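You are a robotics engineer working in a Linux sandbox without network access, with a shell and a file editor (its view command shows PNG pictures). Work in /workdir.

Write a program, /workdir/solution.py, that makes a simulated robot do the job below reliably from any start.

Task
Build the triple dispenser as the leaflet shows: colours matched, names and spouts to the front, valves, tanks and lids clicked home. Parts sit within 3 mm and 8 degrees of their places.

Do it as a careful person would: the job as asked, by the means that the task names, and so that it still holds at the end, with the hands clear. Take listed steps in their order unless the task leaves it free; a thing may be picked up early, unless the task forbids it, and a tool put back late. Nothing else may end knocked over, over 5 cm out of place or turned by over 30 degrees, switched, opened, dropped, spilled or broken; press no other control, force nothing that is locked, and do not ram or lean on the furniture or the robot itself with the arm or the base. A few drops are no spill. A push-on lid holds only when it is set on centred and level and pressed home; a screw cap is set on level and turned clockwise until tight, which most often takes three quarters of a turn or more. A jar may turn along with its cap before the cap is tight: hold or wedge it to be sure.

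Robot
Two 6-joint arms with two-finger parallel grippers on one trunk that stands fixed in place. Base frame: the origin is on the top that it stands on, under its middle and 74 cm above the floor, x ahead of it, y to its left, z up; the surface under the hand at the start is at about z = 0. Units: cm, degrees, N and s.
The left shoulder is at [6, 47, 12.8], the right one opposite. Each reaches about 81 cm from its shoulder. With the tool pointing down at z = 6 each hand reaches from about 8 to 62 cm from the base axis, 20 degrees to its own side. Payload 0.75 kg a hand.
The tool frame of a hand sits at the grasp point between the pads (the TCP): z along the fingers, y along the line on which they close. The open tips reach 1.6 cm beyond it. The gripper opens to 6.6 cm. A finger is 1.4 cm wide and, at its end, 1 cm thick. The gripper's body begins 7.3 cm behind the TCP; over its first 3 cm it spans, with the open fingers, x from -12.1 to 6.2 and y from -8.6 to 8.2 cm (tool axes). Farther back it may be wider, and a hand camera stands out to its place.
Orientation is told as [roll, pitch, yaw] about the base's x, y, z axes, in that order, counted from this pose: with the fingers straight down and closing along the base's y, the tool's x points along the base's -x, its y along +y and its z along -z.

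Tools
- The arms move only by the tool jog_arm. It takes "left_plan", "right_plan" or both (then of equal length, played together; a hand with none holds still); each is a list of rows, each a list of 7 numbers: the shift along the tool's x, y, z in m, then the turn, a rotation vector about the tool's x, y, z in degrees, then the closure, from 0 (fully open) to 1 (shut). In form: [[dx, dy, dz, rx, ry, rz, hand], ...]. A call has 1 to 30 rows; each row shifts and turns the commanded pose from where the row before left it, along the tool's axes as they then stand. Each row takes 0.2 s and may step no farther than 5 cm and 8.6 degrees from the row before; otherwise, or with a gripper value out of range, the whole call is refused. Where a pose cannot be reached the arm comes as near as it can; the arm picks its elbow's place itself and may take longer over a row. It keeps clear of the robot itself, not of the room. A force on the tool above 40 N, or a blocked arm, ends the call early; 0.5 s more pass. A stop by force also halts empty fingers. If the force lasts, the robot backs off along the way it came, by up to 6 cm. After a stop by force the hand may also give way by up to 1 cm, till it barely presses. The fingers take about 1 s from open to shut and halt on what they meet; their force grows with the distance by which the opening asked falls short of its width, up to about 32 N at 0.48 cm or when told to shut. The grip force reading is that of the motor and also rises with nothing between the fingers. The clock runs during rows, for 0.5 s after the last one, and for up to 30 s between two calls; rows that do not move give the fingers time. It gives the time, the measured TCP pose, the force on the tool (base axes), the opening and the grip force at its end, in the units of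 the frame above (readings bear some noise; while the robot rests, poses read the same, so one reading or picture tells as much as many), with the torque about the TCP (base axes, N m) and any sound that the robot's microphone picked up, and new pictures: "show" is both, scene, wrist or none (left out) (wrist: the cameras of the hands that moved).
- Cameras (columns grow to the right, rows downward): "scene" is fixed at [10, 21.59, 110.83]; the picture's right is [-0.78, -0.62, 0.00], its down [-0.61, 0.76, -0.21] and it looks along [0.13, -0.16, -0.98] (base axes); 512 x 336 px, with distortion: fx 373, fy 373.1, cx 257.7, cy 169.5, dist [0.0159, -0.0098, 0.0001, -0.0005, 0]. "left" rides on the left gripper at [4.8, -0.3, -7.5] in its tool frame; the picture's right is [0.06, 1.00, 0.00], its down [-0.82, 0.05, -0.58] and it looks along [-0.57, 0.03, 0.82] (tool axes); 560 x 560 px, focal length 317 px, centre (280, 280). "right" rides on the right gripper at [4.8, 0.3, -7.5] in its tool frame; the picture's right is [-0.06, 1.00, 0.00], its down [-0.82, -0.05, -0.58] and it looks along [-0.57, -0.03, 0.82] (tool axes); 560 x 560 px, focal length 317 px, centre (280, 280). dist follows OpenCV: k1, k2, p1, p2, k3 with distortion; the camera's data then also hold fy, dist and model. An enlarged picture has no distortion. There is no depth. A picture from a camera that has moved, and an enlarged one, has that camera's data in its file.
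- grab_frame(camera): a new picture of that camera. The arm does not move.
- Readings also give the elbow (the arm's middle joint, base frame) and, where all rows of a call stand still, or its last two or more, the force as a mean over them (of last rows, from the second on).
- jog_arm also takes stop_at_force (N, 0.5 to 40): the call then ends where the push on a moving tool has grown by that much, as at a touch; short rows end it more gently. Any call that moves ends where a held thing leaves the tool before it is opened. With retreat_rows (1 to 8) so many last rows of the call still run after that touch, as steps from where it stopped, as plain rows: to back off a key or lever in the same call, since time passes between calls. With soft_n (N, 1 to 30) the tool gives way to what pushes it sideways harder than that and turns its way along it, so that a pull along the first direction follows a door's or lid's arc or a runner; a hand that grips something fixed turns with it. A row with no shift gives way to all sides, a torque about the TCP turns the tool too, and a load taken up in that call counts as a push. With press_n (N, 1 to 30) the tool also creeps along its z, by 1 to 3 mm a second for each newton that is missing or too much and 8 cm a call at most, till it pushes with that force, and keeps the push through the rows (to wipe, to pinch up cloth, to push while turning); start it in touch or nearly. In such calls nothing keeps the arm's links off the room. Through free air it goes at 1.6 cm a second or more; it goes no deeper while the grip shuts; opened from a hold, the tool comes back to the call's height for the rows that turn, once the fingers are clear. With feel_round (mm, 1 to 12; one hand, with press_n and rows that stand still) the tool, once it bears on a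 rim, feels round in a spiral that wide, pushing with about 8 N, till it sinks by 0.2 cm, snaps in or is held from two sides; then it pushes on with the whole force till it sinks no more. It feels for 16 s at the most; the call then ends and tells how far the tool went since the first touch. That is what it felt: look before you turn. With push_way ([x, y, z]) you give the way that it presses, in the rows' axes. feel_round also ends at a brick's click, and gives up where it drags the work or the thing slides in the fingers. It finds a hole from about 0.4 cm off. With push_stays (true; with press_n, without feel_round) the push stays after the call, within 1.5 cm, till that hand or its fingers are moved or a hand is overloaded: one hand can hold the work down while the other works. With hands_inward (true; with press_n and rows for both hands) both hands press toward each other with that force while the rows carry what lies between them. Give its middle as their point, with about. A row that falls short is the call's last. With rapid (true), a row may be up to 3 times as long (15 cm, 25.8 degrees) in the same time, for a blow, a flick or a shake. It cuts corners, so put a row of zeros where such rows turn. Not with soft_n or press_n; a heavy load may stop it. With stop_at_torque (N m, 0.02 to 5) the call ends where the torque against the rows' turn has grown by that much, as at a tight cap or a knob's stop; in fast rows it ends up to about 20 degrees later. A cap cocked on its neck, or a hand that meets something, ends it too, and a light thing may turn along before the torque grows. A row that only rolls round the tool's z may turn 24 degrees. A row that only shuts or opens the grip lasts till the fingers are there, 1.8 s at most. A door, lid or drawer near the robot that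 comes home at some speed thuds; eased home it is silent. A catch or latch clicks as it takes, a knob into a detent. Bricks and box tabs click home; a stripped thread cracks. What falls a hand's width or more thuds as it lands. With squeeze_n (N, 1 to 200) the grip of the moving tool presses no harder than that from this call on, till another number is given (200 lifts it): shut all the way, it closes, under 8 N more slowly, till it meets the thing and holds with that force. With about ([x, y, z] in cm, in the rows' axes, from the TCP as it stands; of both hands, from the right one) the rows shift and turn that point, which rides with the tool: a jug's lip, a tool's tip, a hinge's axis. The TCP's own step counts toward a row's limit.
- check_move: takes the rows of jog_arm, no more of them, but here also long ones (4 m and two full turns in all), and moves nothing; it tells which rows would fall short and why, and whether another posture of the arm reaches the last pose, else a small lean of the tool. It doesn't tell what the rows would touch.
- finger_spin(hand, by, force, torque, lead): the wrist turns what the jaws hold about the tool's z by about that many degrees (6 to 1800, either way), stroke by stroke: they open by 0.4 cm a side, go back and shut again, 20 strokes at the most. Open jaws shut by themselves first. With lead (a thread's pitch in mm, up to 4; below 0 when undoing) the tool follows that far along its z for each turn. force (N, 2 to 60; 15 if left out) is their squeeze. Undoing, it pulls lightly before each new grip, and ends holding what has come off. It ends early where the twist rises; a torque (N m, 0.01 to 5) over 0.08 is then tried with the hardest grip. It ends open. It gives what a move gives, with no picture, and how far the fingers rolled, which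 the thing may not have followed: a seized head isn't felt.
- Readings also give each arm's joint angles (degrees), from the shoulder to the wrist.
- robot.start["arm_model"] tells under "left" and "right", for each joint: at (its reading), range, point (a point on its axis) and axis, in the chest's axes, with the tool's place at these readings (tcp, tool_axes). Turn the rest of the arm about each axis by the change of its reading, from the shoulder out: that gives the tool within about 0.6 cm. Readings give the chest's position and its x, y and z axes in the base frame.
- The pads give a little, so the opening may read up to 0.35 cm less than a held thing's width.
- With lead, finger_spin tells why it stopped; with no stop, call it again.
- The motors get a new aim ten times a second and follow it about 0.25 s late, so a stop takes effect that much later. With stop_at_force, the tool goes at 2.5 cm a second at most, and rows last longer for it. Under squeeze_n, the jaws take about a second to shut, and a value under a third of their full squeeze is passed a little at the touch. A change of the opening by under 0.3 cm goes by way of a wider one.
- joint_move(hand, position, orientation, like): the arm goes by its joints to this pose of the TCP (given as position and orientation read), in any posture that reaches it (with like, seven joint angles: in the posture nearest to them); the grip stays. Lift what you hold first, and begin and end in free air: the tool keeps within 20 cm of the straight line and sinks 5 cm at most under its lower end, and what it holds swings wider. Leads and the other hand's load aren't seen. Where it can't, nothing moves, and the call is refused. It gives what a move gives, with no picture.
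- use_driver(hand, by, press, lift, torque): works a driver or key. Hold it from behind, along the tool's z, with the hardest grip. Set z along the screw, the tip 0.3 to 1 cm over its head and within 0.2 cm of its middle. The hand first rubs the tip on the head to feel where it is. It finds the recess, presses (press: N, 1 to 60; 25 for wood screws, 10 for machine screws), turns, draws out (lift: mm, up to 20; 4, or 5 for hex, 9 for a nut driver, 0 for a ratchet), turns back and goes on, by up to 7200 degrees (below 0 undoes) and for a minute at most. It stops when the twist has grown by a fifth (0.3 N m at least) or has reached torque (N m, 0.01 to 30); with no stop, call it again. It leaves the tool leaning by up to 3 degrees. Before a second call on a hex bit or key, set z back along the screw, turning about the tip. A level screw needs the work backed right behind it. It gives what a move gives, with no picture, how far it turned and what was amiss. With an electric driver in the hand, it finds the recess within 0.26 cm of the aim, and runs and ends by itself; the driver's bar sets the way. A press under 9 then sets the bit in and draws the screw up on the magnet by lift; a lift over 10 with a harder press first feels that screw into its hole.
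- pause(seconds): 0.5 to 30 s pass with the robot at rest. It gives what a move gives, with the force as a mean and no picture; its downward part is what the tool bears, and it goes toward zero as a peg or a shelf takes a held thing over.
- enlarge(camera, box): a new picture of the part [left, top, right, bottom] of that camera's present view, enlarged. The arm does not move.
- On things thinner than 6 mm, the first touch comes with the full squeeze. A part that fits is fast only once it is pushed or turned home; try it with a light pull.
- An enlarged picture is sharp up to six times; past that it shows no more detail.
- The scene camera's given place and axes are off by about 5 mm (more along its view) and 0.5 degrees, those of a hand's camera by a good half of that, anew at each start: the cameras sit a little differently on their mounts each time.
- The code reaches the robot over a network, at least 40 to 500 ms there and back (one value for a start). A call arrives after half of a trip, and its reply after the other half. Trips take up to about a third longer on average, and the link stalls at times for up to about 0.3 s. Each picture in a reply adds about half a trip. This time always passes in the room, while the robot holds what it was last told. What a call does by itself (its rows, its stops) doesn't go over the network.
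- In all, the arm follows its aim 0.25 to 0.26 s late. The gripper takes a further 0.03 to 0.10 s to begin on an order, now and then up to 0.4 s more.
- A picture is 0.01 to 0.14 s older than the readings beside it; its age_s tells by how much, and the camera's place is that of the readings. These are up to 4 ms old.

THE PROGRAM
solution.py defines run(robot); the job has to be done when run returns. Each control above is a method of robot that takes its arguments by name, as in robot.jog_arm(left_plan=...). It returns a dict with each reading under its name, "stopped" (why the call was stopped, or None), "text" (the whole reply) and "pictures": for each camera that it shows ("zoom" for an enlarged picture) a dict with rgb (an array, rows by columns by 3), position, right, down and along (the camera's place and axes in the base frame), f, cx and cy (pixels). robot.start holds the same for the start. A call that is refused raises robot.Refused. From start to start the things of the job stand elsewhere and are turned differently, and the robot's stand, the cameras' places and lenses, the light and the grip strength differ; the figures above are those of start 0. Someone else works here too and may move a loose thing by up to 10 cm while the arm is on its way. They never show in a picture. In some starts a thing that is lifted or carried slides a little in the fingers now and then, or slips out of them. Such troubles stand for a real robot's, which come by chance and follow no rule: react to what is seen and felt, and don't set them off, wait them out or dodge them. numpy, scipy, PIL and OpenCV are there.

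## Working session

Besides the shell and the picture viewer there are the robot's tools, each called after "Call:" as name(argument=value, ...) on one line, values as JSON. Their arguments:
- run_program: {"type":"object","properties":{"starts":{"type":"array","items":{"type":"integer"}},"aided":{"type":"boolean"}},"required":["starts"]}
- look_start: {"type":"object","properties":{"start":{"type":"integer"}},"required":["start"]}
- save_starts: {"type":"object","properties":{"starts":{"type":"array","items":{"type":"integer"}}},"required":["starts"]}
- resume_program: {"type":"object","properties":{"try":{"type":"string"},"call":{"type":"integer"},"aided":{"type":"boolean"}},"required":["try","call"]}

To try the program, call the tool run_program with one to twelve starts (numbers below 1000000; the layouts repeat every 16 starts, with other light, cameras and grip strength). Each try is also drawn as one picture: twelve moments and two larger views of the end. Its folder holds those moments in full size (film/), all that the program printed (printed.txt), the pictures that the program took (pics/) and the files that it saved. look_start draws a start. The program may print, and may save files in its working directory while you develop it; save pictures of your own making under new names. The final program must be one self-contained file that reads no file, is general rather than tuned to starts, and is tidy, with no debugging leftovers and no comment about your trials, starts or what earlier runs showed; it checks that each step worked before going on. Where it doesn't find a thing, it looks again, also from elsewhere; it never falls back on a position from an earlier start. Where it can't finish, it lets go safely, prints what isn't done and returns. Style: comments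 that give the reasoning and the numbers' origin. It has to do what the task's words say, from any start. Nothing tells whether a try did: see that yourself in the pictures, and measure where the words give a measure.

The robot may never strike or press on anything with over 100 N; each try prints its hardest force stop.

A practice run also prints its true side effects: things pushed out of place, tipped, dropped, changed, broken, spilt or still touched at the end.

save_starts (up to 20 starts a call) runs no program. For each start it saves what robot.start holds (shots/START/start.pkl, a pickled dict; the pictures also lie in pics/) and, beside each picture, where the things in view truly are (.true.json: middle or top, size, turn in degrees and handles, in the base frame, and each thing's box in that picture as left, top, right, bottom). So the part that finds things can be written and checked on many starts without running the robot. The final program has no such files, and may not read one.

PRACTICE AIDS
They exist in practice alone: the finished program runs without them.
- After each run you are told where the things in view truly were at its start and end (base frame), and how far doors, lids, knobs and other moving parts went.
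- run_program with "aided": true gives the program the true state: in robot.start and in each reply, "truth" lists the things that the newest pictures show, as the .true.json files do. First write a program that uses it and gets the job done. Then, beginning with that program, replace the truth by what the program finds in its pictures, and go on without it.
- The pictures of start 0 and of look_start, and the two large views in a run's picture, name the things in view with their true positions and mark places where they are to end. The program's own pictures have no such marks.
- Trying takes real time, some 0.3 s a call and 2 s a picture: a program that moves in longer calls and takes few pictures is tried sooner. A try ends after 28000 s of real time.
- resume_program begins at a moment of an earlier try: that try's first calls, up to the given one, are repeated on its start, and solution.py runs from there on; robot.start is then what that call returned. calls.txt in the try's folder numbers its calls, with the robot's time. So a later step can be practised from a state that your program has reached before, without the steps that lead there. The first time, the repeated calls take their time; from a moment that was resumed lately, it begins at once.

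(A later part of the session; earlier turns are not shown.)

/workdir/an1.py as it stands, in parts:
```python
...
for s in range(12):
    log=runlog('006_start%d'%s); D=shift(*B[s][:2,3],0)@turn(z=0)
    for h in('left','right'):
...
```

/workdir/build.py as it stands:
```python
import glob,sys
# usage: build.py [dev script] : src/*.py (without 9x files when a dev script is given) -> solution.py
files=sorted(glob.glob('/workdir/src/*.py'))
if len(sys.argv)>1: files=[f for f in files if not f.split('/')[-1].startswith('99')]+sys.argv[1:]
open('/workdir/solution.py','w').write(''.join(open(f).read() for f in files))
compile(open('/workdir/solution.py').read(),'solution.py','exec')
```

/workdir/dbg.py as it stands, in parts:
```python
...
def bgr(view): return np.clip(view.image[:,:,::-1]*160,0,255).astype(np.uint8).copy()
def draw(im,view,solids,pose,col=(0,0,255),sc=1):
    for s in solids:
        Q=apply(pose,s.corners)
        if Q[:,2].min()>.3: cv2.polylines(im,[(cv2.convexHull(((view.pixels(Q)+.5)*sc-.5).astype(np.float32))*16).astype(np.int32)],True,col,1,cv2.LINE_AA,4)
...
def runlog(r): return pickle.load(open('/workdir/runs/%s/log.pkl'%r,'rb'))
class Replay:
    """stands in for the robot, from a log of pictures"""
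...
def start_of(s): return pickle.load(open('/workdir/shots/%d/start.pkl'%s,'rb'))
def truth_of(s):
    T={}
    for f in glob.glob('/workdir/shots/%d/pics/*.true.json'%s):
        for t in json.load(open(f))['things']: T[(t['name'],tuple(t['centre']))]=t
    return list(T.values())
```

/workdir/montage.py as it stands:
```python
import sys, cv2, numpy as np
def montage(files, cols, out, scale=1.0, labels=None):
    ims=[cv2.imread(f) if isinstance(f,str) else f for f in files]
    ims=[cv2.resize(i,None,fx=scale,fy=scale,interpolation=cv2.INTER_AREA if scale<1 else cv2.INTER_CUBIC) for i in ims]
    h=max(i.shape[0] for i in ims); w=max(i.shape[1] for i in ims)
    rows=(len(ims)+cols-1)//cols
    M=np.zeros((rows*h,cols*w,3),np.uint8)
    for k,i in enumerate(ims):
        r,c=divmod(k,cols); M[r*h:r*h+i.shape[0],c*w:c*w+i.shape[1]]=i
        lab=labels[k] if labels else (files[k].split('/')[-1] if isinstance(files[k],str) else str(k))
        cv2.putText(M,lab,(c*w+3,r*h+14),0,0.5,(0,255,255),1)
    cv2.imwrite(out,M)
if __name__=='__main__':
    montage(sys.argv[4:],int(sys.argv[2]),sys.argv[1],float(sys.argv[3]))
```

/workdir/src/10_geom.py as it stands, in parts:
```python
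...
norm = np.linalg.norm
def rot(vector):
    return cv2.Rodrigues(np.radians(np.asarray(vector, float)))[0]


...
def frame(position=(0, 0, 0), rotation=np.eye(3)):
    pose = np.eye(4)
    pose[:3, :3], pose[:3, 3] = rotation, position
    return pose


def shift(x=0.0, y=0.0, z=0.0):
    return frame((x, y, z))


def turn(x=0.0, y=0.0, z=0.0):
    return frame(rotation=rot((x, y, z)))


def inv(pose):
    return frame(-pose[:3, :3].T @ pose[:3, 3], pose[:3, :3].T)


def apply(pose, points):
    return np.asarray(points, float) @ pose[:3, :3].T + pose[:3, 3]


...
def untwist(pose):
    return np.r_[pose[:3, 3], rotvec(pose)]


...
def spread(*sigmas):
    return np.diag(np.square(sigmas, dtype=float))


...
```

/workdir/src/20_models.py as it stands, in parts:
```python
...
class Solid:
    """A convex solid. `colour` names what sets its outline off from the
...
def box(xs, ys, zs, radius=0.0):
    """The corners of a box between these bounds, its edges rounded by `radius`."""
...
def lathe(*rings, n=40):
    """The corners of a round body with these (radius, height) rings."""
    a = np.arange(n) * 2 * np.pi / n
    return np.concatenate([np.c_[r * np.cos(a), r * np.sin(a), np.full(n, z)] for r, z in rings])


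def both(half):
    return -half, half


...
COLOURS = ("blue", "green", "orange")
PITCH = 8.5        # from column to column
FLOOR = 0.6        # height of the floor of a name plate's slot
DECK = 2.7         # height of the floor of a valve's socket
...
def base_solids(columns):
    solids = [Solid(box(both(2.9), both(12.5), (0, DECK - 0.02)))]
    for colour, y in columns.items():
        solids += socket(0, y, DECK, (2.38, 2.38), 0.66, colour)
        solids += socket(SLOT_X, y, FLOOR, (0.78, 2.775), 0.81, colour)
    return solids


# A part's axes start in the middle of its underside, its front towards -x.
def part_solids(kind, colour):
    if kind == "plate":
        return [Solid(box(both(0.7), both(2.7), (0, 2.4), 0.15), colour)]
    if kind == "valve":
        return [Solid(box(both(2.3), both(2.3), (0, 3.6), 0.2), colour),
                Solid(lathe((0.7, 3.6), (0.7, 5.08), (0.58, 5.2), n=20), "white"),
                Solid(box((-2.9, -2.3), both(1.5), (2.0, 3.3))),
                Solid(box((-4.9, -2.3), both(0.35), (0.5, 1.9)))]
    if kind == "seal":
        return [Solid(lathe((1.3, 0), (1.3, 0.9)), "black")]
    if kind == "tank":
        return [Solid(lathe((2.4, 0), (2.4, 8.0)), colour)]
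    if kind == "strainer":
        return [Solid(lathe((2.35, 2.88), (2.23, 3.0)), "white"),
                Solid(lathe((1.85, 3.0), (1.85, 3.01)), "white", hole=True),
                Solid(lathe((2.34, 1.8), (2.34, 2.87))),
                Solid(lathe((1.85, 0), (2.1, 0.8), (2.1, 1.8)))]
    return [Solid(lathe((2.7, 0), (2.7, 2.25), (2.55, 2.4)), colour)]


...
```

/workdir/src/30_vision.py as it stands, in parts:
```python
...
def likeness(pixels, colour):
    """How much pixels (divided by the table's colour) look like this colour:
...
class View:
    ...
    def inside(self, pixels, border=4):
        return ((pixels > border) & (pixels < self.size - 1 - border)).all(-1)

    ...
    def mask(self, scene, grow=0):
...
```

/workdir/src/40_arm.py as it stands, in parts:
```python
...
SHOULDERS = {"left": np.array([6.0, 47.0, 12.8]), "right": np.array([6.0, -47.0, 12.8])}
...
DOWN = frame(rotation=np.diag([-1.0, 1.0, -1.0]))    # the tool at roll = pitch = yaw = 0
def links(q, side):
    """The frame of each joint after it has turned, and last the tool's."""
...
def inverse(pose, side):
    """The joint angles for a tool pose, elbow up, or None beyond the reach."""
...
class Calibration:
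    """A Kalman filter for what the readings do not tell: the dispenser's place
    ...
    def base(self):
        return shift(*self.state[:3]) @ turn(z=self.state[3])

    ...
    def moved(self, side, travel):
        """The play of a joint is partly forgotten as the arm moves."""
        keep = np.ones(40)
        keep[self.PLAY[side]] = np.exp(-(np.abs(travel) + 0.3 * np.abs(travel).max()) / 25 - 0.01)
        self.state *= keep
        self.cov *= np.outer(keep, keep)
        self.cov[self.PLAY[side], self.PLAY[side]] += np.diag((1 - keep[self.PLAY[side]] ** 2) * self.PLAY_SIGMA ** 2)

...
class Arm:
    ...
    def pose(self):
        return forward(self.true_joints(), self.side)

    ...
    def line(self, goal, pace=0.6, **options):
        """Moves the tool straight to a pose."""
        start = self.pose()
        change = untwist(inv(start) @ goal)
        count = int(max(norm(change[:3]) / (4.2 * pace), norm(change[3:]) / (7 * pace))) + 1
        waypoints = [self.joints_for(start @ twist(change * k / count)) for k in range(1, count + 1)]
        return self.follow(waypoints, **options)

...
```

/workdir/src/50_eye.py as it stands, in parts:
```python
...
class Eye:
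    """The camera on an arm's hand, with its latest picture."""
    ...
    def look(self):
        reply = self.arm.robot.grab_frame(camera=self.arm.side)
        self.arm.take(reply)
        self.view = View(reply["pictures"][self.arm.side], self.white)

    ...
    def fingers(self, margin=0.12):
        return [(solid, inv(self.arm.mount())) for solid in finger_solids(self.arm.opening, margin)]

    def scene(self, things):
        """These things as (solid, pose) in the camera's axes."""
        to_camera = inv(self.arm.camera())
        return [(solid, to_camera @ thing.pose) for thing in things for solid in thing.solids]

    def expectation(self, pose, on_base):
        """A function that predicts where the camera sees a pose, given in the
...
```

View /workdir/v/a.png

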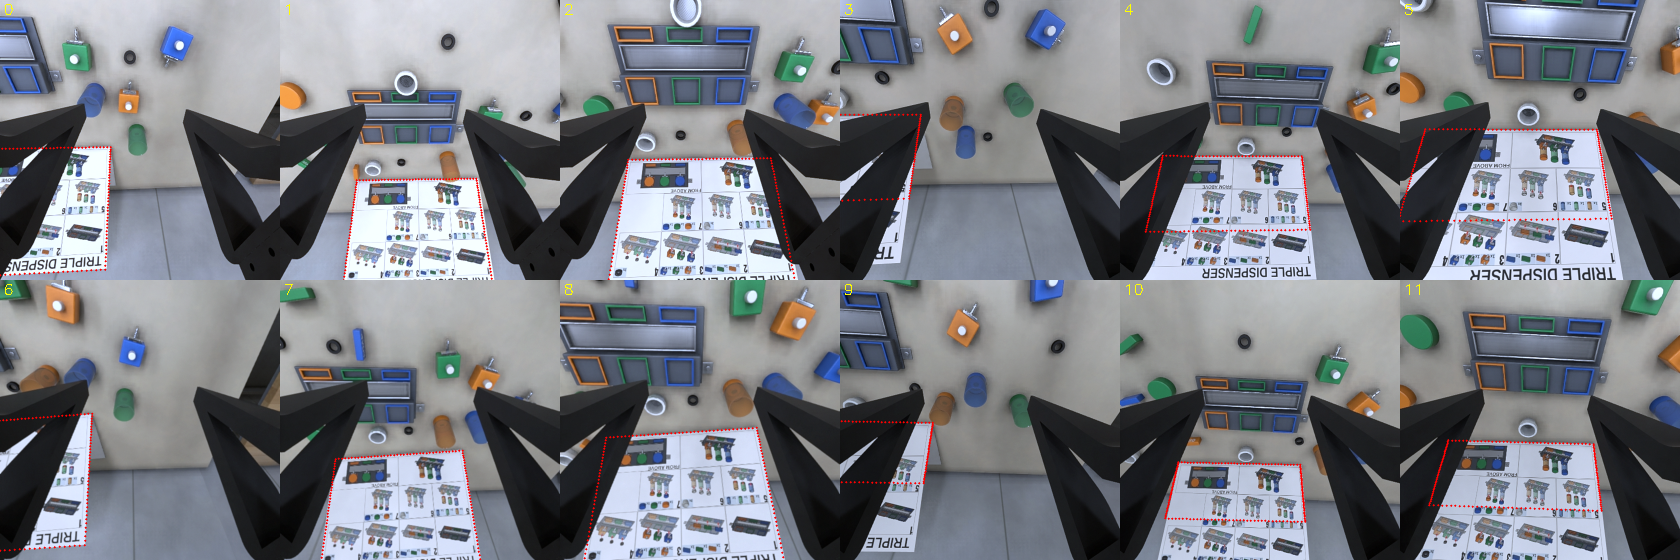

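```bash
cd /workdir && cat >> src/20_models.py <<'E'


def leaflet_solids():
    """An A3 sheet folded like a tent, with its axes in the middle of its lower edge."""
    return [Solid([(x, y, z) for x, z in ((0, 0), (15.2, 26.3), (22, 0)) for y in both(21)])]


def robot_solids():
    """The camera pole and the arms' feet."""
    solids = [Solid(lathe((6, 0), (6, 4), (3.5, 8), (3.5, 50), n=12))]
    for y in both(47):
        solids += [Solid(lathe(*rings, n=12) + (6, y, 0)) for rings in (((11.5, 0), (11.5, 1.5)), ((8, 0), (7, 18)))]
    return solids


class Thing:
    """A part or a piece of the surroundings, and where it is."""

    def __init__(self, kind, colour, pose, solids=None):
        self.kind, self.colour, self.pose = kind, colour, pose
        self.solids = solids or part_solids(kind, colour)
        self.corners = np.concatenate([solid.corners for solid in self.solids])

    def __str__(self):
        return f"{self.colour} {self.kind}" if self.colour in COLOURS else self.kind

    def middle(self):
        corners = self.solids[0].corners
        return apply(self.pose, (corners.min(0) + corners.max(0)) / 2)
E
sed -i 's/^def part_solids/@functools.cache\ndef part_solids/' src/20_models.py; sed -i '1s/^/import functools\n/' src/10_geom.py
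cat >> src/50_eye.py <<'E'

    def leaflet_scores(self, poses):
        """For each pose, how much whiter the picture is inside the sheet's edges than outside."""
        across, up = np.linspace(-20, 20, 24), np.linspace(1, 20, 8)
        white = likeness(cv2.GaussianBlur(self.view.image, (0, 0), 1), "white").clip(0, 1.2)
        white[self.view.mask(self.fingers(0.4))] = np.nan
        sides = []
        for inset in (0.6, -0.6):
            edge = [(inset, y, 0) for y in across] + [(x, y, 0) for x in up for y in both(21 - inset)]
            edge = np.c_[apply(turn(y=-60), edge), np.ones(len(edge))]
            pixels = self.view.pixels((edge @ (inv(self.arm.camera()) @ poses).transpose(0, 2, 1))[..., :3])
            columns, rows = np.moveaxis(np.round(pixels).astype(int).clip(0, self.view.size - 1), -1, 0)
            sides.append(np.where(self.view.inside(pixels), white[rows, columns], np.nan))
        return np.nansum((sides[0] - sides[1]).clip(-0.4, 0.4), 1)

    def spot(self, known):
        """The loose parts in the picture, each with its fit. `known` things are looked past."""
        view, camera = self.view, self.arm.camera()
        others = self.scene(known) + self.fingers()
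        rays = view.rays(np.stack(np.meshgrid(*map(np.arange, view.size)), -1)) @ camera[:3, :3].T
        ground = camera[:3, 3] + rays * (camera[2, 3] - 2) / np.maximum(-rays[..., 2:], 0.01)
        # Past 60 degrees from the vertical, things hide each other and their places are too unsure.
        free = (-rays[..., 2] > 0.5 * norm(rays, axis=2)) & (np.abs(ground[..., :2] - (38, 0)) < (36, 70)).all(2)
        free &= ~view.mask(others, grow=2)
        smooth, found = cv2.GaussianBlur(view.image, (0, 0), 1), []
        for colour in (*COLOURS, "black", "white"):
            like = likeness(smooth, colour)
            if colour == "white":
                like = like - cv2.morphologyEx(like, cv2.MORPH_OPEN, np.ones((25, 25), np.uint8))
            patches = (like > (0.8 if colour == "black" else 0.25)) & free
            for contour in cv2.findContours(patches.astype(np.uint8), cv2.RETR_EXTERNAL, cv2.CHAIN_APPROX_NONE)[0]:
                contour = cv2.convexHull(contour) if colour == "white" else contour
                if cv2.contourArea(contour) > 50:
                    blob = cv2.drawContours(np.zeros(free.shape, np.uint8), [contour], 0, 1, -1) > 0
                    match = self.identify(blob & free, colour, np.median(like[blob]), free, others)
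                    if match:
                        found.append(match)
                        free &= ~view.mask(self.scene([match[0]]))
        return found

    def identify(self, blob, colour, depth_of_colour, free, others):
        """Tries each kind of part on a patch of colour. Gives the best (part, fit), if any fits."""
        view, camera, best = self.view, self.arm.camera(), (0, None)
        kinds = {"white": ["strainer"], "black": ["seal"]}.get(colour, ["plate", "valve", "lid", "tank"])
        target = np.argwhere(blob).mean(0)[::-1]

        def on_table(pixel, height):
            ray = camera[:3, :3] @ view.rays(pixel)
            return (camera[:3, 3] - ray * (camera[2, 3] - height) / ray[2]) * (1, 1, 0)

        for kind in kinds:
            trials = []
            for yaw in range(0, {"plate": 180, "valve": 90}.get(kind, 1), 15):
                part = Thing(kind, colour, turn(z=yaw))
                height = part.middle()[2]
                part.pose[:3, 3] = on_table(target, height)
                for _ in range(3):
                    shape = view.mask(self.scene([part])[:1]) & free
                    moments = cv2.moments(shape.astype(np.uint8))
                    middle = np.array([moments["m10"], moments["m01"]]) / moments["m00"] if shape.any() else target
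                    part.pose[:3, 3] += on_table(target, height) - on_table(middle, height)
                trials.append(((shape & blob).sum() / (shape | blob).sum(), part))
            overlap, part = max(trials, key=lambda trial: trial[0])
            if overlap > 0.5:
                fit = self.fit(part.solids, self.expectation(part.pose, False), spread(0.4, 0.4, 0.05, 0.3, 0.3, 8), others)
                part.pose = camera @ fit.pose
                part.dbg = overlap, depth_of_colour
                score = overlap + fit.support
                if fit.support > 0.6 and fit.hits > 6 and score > best[0]:
                    best = score, (part, fit)
        return best[1]
E
cat > t.py <<'E'
from dbg import *
import time
C=pickle.load(open('cal.pkl','rb')); ims=[]
NAME={'plate':'name plate','seal':'rubber seal','strainer':'strainer','valve':'dosing valve','tank':'dispenser tank','lid':'tank lid'}
rec=[]
for s in map(int,sys.argv[1:]):
    rb=Replay(start_of(s)); cal=Calibration(); eyes={h:Eye(Arm(rb,h,cal)) for h in SHOULDERS}; cal.state,cal.cov=C[s]
    L={l['name']:l for l in runlog('006_start%d'%s)}; TR=truth_of(s)
    t=time.time()
    poses=cal.base()@np.array([shift(x,y)@turn(z=a) for a in range(-10,11,2) for x in np.arange(10,32,.5) for y in range(-15,16)]); sc=0
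    for n in('sL3','sL4','sR3'):
        rb.next=L[n]; e=eyes[L[n]['hand']]; e.look(); sc=sc+e.leaflet_scores(poses)
    P=poses[sc.argmax()]; print(s,'leaflet',untwist(inv(cal.base())@P),sc.max(),time.time()-t)
    known=[Thing('leaflet',None,P,leaflet_solids()),Thing('robot',None,np.eye(4),robot_solids()),Thing('base',None,cal.base(),base_solids(dict(zip(COLOURS,(PITCH,0,-PITCH))))+[Solid(box((-10.8,2.9),both(12.5),(0,.58)))])]
    seen={}
    for n in L:
        if n[0]!='s': continue
        rb.next=L[n]; e=eyes[L[n]['hand']]; e.look(); t=time.time(); F=e.spot(known); t=time.time()-t
        im=bgr(e.view)
        for k in known: draw(im,e.view,k.solids,inv(e.arm.camera())@k.pose,(255,255,0))
        for p,f in F:
            d=[(norm(np.array(x['centre'][:2])-p.pose[:2,3]),i) for i,x in enumerate(TR)]; dd,i=min(d); ok=dd<2.2 and TR[i]['name']==NAME[p.kind]
            if ok: seen.setdefault(i,[]).append(dd)
            rec.append((s,n,p.kind,p.colour,ok,dd,TR[i]['name'],*p.dbg,f.support,f.seen,p.pose[:3,3]))
            draw(im,e.view,p.solids[:1],f.pose,(0,0,255)); cv2.putText(im,p.kind,tuple(e.view.pixels(f.pose[:3,3]).astype(int)),0,.5,(0,0,0))
        ims.append(im)
    print('   %.1fs missed'%t,[(x['name'],x['centre']) for i,x in enumerate(TR) if i not in seen],'counts',[len(v) for v in seen.values()])
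    print('   extra',[(r[1],r[2],r[3][0],r[-1].round(0).tolist()[:2],r[6] if r[5]<2.2 else '',round(r[7],2),round(r[9],2),r[10]) for r in rec if r[0]==s and not r[4]])
    if s==int(sys.argv[1]): montage(ims,4,'v/a.png',.7)
for k in NAME:
    R=np.array([(r[5],r[7],r[8],r[9],r[-1][2]) for r in rec if r[2]==k and r[4]],float); print(k,len(R),'err,iou,chroma,support,z',np.percentile(R,[0,10,50,100],axis=0).T.round(2).tolist())
E
python3 t.py 0 1 2 2>&1 | sed 's/np.float64//g'
```

```text
0 leaflet [21.5  3.   0.   0.   0.   0. ] 25.405607 5.493216276168823
   4.2s missed [('rubber seal', [16.5, 18.6, 0.5])] counts [5, 4, 3, 2, 3, 1, 3, 5, 5, 5, 5, 4, 5, 4, 2]
   extra [('sL0', 'tank', 'o', [47.0, 22.0], '', (0.95), 0.96, 51), ('sL2', 'tank', 'o', [47.0, 22.0], '', (0.93), 1.0, 34), ('sL3', 'tank', 'o', [46.0, 22.0], '', (0.92), 1.0, 35), ('sL3', 'lid', 'o', [27.0, -15.0], '', (0.91), 1.0, 16), ('sL4', 'tank', 'o', [47.0, 22.0], '', (0.9), 1.0, 24), ('sL4', 'plate', 'o', [41.0, 40.0], 'dosing valve', (0.78), 0.67, 18), ('sL5', 'tank', 'o', [47.0, 22.0], '', (0.93), 0.96, 52), ('sL5', 'plate', 'o', [42.0, 41.0], 'dosing valve', (0.82), 0.73, 11), ('sR1', 'lid', 'o', [27.0, -15.0], '', (0.99), 1.0, 48), ('sR2', 'lid', 'o', [27.0, -15.0], '', (0.95), 1.0, 20), ('sR3', 'lid', 'o', [27.0, -15.0], '', (0.98), 1.0, 35)]
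1 leaflet [21.  3.  0.  0.  0. -4.] 23.72949 8.901422262191772
   3.5s missed [] counts [5, 4, 2, 4, 4, 2, 4, 3, 4, 5, 4, 3, 3, 2, 2, 2]
   extra [('sL0', 'tank', 'o', [46.0, 23.0], '', (0.94), 0.95, 61), ('sL2', 'tank', 'o', [45.0, 23.0], '', (0.89), 0.91, 35), ('sL3', 'tank', 'o', [45.0, 23.0], '', (0.88), 1.0, 36), ('sL4', 'tank', 'o', [45.0, 23.0], '', (0.92), 1.0, 24), ('sL5', 'tank', 'o', [46.0, 23.0], '', (0.92), 0.91, 54), ('sR1', 'lid', 'o', [32.0, -26.0], '', (0.97), 1.0, 38), ('sR2', 'lid', 'o', [32.0, -26.0], '', (0.97), 1.0, 29), ('sR4', 'lid', 'o', [32.0, -26.0], '', (0.94), 1.0, 35)]
2 leaflet [22.  0.  0.  0.  0.  0.] 21.304771 5.46829891204834
   2.1s missed [] counts [4, 6, 4, 3, 2, 3, 2, 2, 5, 5, 3, 5, 4, 4, 5, 3]
   extra [('sL0', 'seal', 'b', [47.0, 60.0], '', (0.79), 1.0, 19), ('sL3', 'lid', 'o', [28.0, -13.0], '', (0.94), 1.0, 20), ('sL4', 'plate', 'g', [19.0, 32.0], 'dosing valve', (0.8), 0.93, 14), ('sL4', 'lid', 'o', [28.0, -13.0], '', (0.62), 1.0, 16), ('sR1', 'lid', 'o', [28.0, -13.0], '', (0.98), 1.0, 45), ('sR2', 'lid', 'o', [28.0, -14.0], '', (0.87), 1.0, 17), ('sR3', 'lid', 'o', [28.0, -14.0], '', (0.98), 1.0, 34)]
plate 33 err,iou,chroma,support,z [[0.17, 0.23, 0.36, 0.98], [0.63, 0.81, 0.86, 0.95], [0.63, 0.82, 0.98, 1.13], [0.64, 0.84, 1.0, 1.0], [-0.41, -0.22, -0.11, 0.08]]
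seal 21 err,iou,chroma,support,z [[0.18, 0.2, 0.55, 1.01], [0.51, 0.53, 0.67, 0.82], [0.81, 0.85, 0.95, 1.14], [1.0, 1.0, 1.0, 1.0], [-0.09, -0.05, 0.0, 0.07]]
strainer 33 err,iou,chroma,support,z [[0.27, 0.33, 0.47, 1.39], [0.5, 0.61, 0.82, 0.96], [0.2, 0.24, 0.37, 0.58], [0.9, 0.94, 1.0, 1.0], [-0.2, -0.05, 0.07, 0.88]]
valve 25 err,iou,chroma,support,z [[0.81, 1.01, 1.22, 1.73], [0.58, 0.74, 0.87, 0.95], [0.77, 0.91, 1.0, 1.13], [0.67, 0.86, 0.98, 1.0], [-0.43, -0.32, -0.17, 0.25]]
tank 31 err,iou,chroma,support,z [[0.11, 0.16, 0.38, 0.93], [0.52, 0.73, 0.89, 0.94], [0.48, 0.5, 0.62, 0.78], [0.8, 0.93, 1.0, 1.0], [-0.37, -0.27, -0.07, 0.46]]
lid 26 err,iou,chroma,support,z [[0.27, 0.3, 0.44, 0.68], [0.78, 0.87, 0.96, 0.99], [0.89, 1.01, 1.13, 1.25], [0.95, 0.96, 1.0, 1.0], [-0.28, -0.16, -0.12, 0.09]]
```

View /workdir/v/a.png

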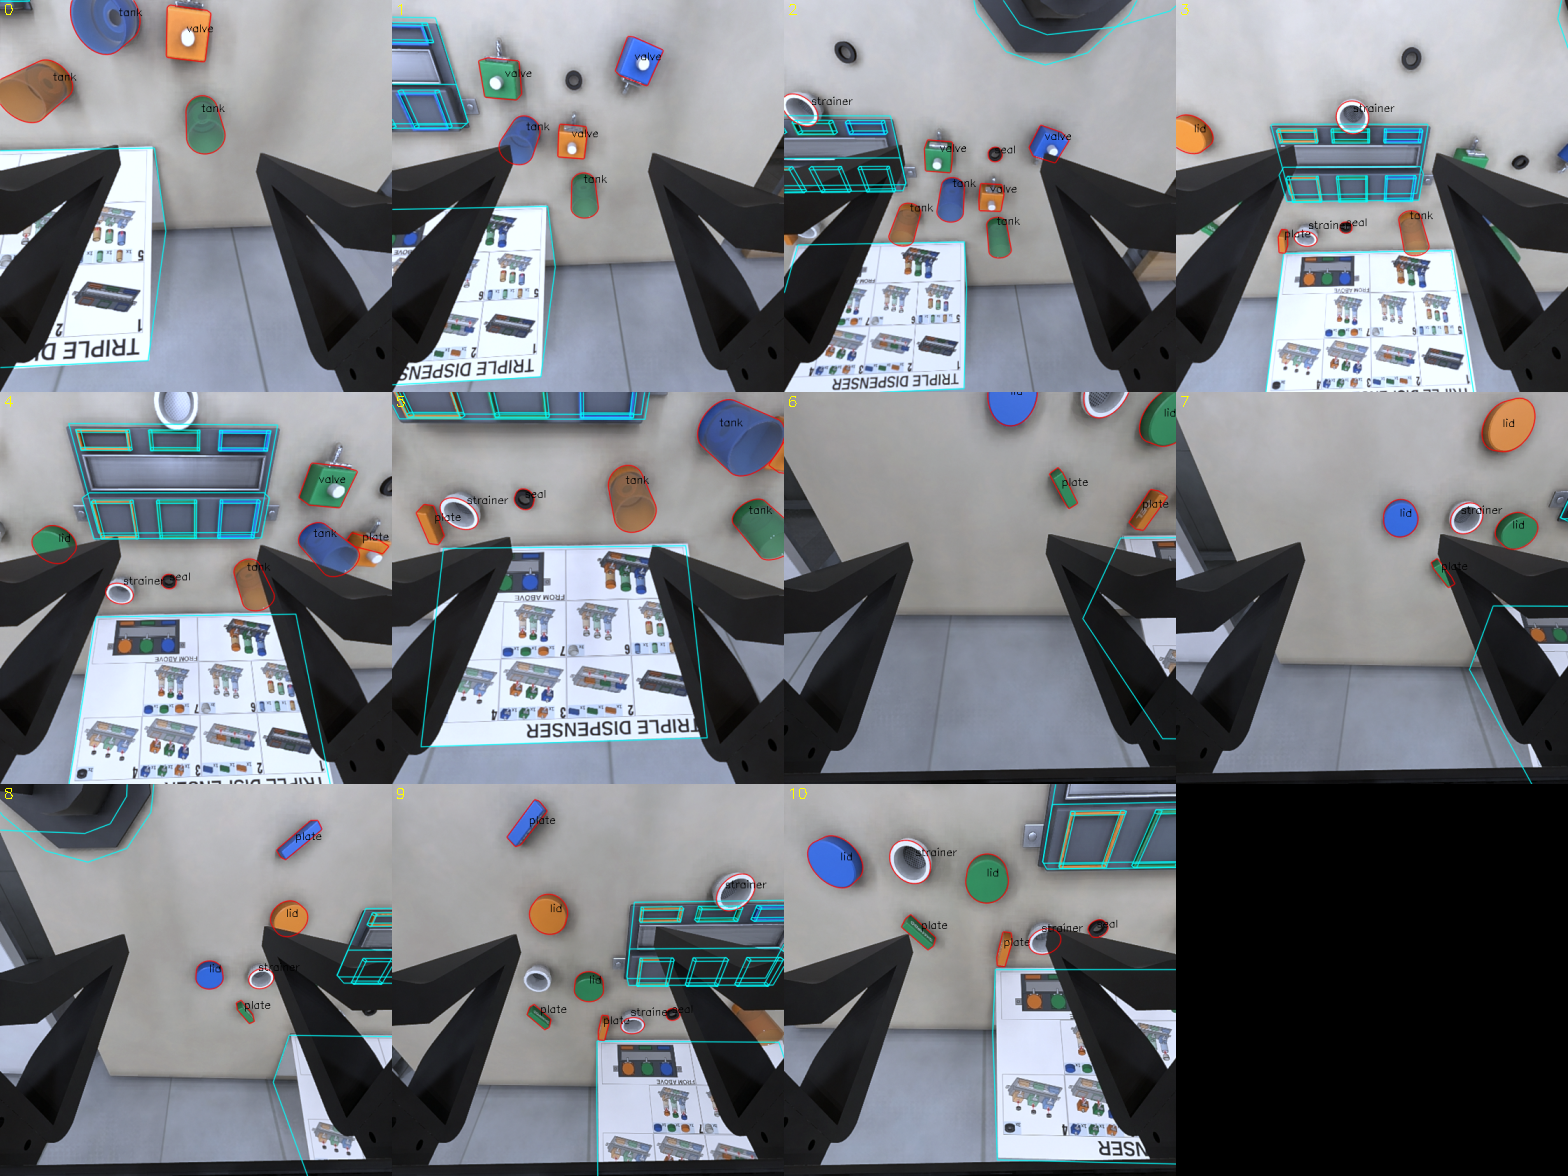

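```bash
cd /workdir
sed -i 's/(0.8 if colour == "black" else 0.25)/(0.55 if colour == "black" else 0.25)/; s/contour = cv2.convexHull(contour) if colour == "white" else contour/contour = contour if colour in COLOURS else cv2.convexHull(contour)/' src/50_eye.py
cat > src/60_plan.py <<'E'


# ---------------------------------------------------------------------------
# Planning: where a hand fits, how it takes a part, and the way there.
# ---------------------------------------------------------------------------

@functools.cache
def hand_points(opening):
    """Points all over the hand, in the tool's axes; the sizes come from the
    task's description and from pictures of the other hand."""
    def skin(xs, ys, zs, spacing):
        grid = np.stack(np.meshgrid(*[np.linspace(a, b, int(abs(b - a) / spacing) + 2) for a, b in (xs, ys, zs)]), -1)
        keep = np.ones(grid.shape[:3], bool)
        keep[1:-1, 1:-1, 1:-1] = False
        return grid[keep]

    points = [skin(both(2.5), both(8.5), (-10.4, -7.4), 2.2),          # finger rail
              skin((4, 6.3), both(1.2), (-9.7, -7.4), 2),              # camera
              skin((-12.5, -6.5), both(2.7), (-14.5, -9.6), 2.5),      # block opposite the camera
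              skin((-4.3, 3.5), both(3.5), (-23, -10.4), 3)]           # wrist
    for z in np.r_[np.arange(TIP, -2, -0.6), -3, -3.9, -4.7, -5.6, -6.5]:
        half, outer = (np.interp(-z, (-TIP, 1.5, 3, 3.9, 4.7, 7), sizes)
                       for sizes in ((0.55, 1.35, 2.1, 3, 3.1, 2.1), (0.4, 1.5, 2.1, 2.7, 3, 3)))
        points.append([(x, side * (opening / 2 + y), z) for x in (-half, 0, half) for y in (0.1, outer) for side in (-1, 1)])
    return np.concatenate(points)


class Room:
    """The things that an arm has to keep clear of."""

    FAR = 4.0

    def __init__(self, things):
        self.solids = []
        for thing in things:
            for solid in thing.solids:
                corners, normals = apply(thing.pose, solid.corners), solid.planes[:, :3] @ thing.pose[:3, :3].T
                self.solids.append((corners.min(0), corners.max(0), normals, solid.planes[:, 3] - normals @ thing.pose[:3, 3]))
        self.low, self.high = (np.array([solid[k] for solid in self.solids]) for k in (0, 1))

    def distance(self, points, radius=0.0):
        """How near balls round these points come to any thing, up to FAR."""
        least, margin = self.FAR, self.FAR + radius
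        for k in np.flatnonzero(((points.max(0) > self.low - margin) & (points.min(0) < self.high + margin)).all(1)):
            low, high, normals, offsets = self.solids[k]
            near = points[((points > low - margin) & (points < high + margin)).all(1)]
            if len(near):
                least = min(least, (near @ normals.T + offsets).max(1).min() - radius)
        return least

    def clearance(self, q, side, points):
        """The least distance of the arm, with these points on its tool, from
        any thing, and the height of the lowest of the points."""
        _, shoulder, elbow, wrist, _, _, tool = links(q, side)
        points = apply(tool, points)
        limbs = np.r_[np.linspace(shoulder[:3, 3], elbow[:3, 3], 7)[4:], np.linspace(elbow[:3, 3], wrist[:3, 3], 8)]
        return min(self.distance(points), self.distance(limbs, 3.5)), points[:, 2].min()


def posture_cost(q):
    """How awkward a posture is, or infinity outside the range that is used:
    the joints' limits less a margin, with elbow and wrist kept well bent."""
    if q is None or (q < (-120, -90, 27, -110, 20, -169)).any() or (q > (120, 66, 165, 110, 120, 169)).any():
        return np.inf
    return max(0, 48 - q[2]) / 12 + max(0, 40 - q[4]) / 15 + max(0, abs(q[5]) - 150) / 15


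def lifted(pose, height, side):
    """The joints that hold the tool this much higher. Where that is out of
    reach, the hand leans back towards its shoulder just as far as needed."""
    outward = (pose[:3, 3] - SHOULDERS[side]) * (1, 1, 0)
    axis = np.cross(outward, (0, 0, 1)) / norm(outward)
    for lean in range(0, 64, 4):
        q = inverse(frame(pose[:3, 3] + (0, 0, height), rot(axis * lean) @ pose[:3, :3]), side)
        if q is not None and q[2] > 24 and q[4] < 123:
            return q
    return None


# Carried things pass over the tallest loose part (8 cm), wherever it may have been moved.
CRUISE = 9.5


def find_path(room, side, start, goal, points):
    """Joint waypoints from one pose to another: straight up, across, straight
    down. The crossing is at the lowest height that leaves room all round."""
    ends = []
    for pose in (start, goal):
        needed = min(room.clearance(inverse(pose, side), side, points)[0] - 0.25, 0.6)
        ladder = []
        for height in np.arange(0, 32, 1.5):
            q = lifted(pose, height, side)
            if q is None or (ladder and np.abs(q - ladder[-1][0]).max() > 40):
                break
            gap, lowest = room.clearance(q, side, points)
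            if gap < needed:
                break
            ladder.append((q, lowest))
        ends.append(ladder)
    for level in np.arange(CRUISE, 34, 2.0):
        rungs = [next((k for k, (_, lowest) in enumerate(ladder) if lowest >= level), len(ladder) - 1) for ladder in ends]
        up, down = ([q for q, _ in ladder[:k + 1]] for ladder, k in zip(ends, rungs))
        if up and down:
            across = np.linspace(up[-1], down[-1], int(np.abs(down[-1] - up[-1]) @ (0.5, 0.5, 0.4, 0.2, 0.2, 0.1)) + 2)
            if all(gap > 1.8 and lowest > CRUISE - 1 for gap, lowest in (room.clearance(q, side, points) for q in across)):
                return up[:0:-2][::-1] + down[:0:-2] + down[:1]
    return None


# How each kind of part is taken: its width between the fingers, the opening on
# the way down, how far behind the tips it is pinched and how high on the part.
# The tips stay above the rim or the tank that the part goes into.
Hold = collections.namedtuple("Hold", "width opening depth height")
HOLDS = {"plate": Hold(1.4, 4.2, 0.6, 1.75), "valve": Hold(4.6, 6.6, 1.0, 2.3), "seal": Hold(2.6, 4.8, 0.3, 0.5),
         "tank": Hold(4.8, 6.6, 1.2, 6.5), "strainer": Hold(4.7, 6.6, 0.45, 2.45), "lid": Hold(5.4, 6.6, 0.8, 1.35)}
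# A plate is taken by its faces and a valve by its sides, clear of its push bar.
GRASP_YAWS = {"plate": (90, 270), "valve": (0, 180)}
TILTS = (0, -8, 8, -16, 16, -24, 24, -32, 32, -40)
HOVER = 4.0        # a hand waits this far above a place to look at it

Move = collections.namedtuple("Move", "cost side grasp goal")


def grasp(kind, yaw, tilt):
    """The tool's pose in the part's axes; the hand tilts about the closing line."""
    hold = HOLDS[kind]
    return shift(z=hold.height) @ turn(z=yaw) @ turn(y=tilt) @ DOWN @ shift(z=hold.depth - TIP)


def station_cost(room, side, pose, opening):
    """The cost of bringing the hand straight down to a pose."""
    postures = [inverse(shift(z=height) @ pose, side) for height in (0, HOVER / 2, HOVER)]
    cost = max(map(posture_cost, postures))
    if cost < np.inf:
        gaps, lowest = zip(*(room.clearance(q, side, hand_points(opening)) for q in postures))
        body = apply(pose, hand_points(opening)[hand_points(opening)[:, 2] < -2.5])
        gap = min(*gaps, body[:, 2].min() - 0.6)
        cost += 2.5 * max(0, 1.3 - gap) if gap > 0.15 and lowest[0] > -0.1 else np.inf
    return cost


def best_move(room, part, pose, goal, sides=tuple(SHOULDERS), view_cost=lambda side, tool: 0.0):
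    """The best way for one hand to take a part from a pose to a goal. A round
    part may be taken, and set down, with the hand turned any way."""
    hold, best = HOLDS[part.kind], Move(np.inf, None, None, None)
    groups = [[yaw] for yaw in GRASP_YAWS[part.kind]] if part.kind in GRASP_YAWS else [range(0, 360, 15)]
    for tilt, side, yaws in itertools.product(TILTS, sides, groups):
        cost = abs(tilt) / 12
        if cost >= best.cost:
            break
        options = [grasp(part.kind, yaw, tilt) for yaw in yaws]
        if all(posture_cost(inverse(goal @ option, side)) == np.inf for option in options):
            continue
        taking = [station_cost(room, side, pose @ option, hold.opening) + turn_cost(pose @ option, side) for option in options]
        if cost + min(taking) < best.cost:
            setting = [station_cost(room, side, goal @ option, min(hold.width + 1, 6.6)) for option in options]
            setting = [value + view_cost(side, goal @ option) + turn_cost(goal @ option, side) if value < np.inf else value
                       for value, option in zip(setting, options)]
            cost += min(taking) + min(setting)
            if cost < best.cost:
                taken, set_down = options[np.argmin(taking)], options[np.argmin(setting)]
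                best = Move(cost, side, taken, goal @ set_down @ inv(taken))
    return best


def turn_cost(tool, side):
    """Other things being equal, the camera faces the shoulder, so the wrist turns least."""
    outward = (tool[:3, 3] - SHOULDERS[side])[:2]
    return 0.15 * (1 + tool[:2, 0] @ outward / norm(outward))
E
sed -i '1s/^/import collections\n/' src/10_geom.py
python3 -c "import dbg"
```

```text
(no output)
```

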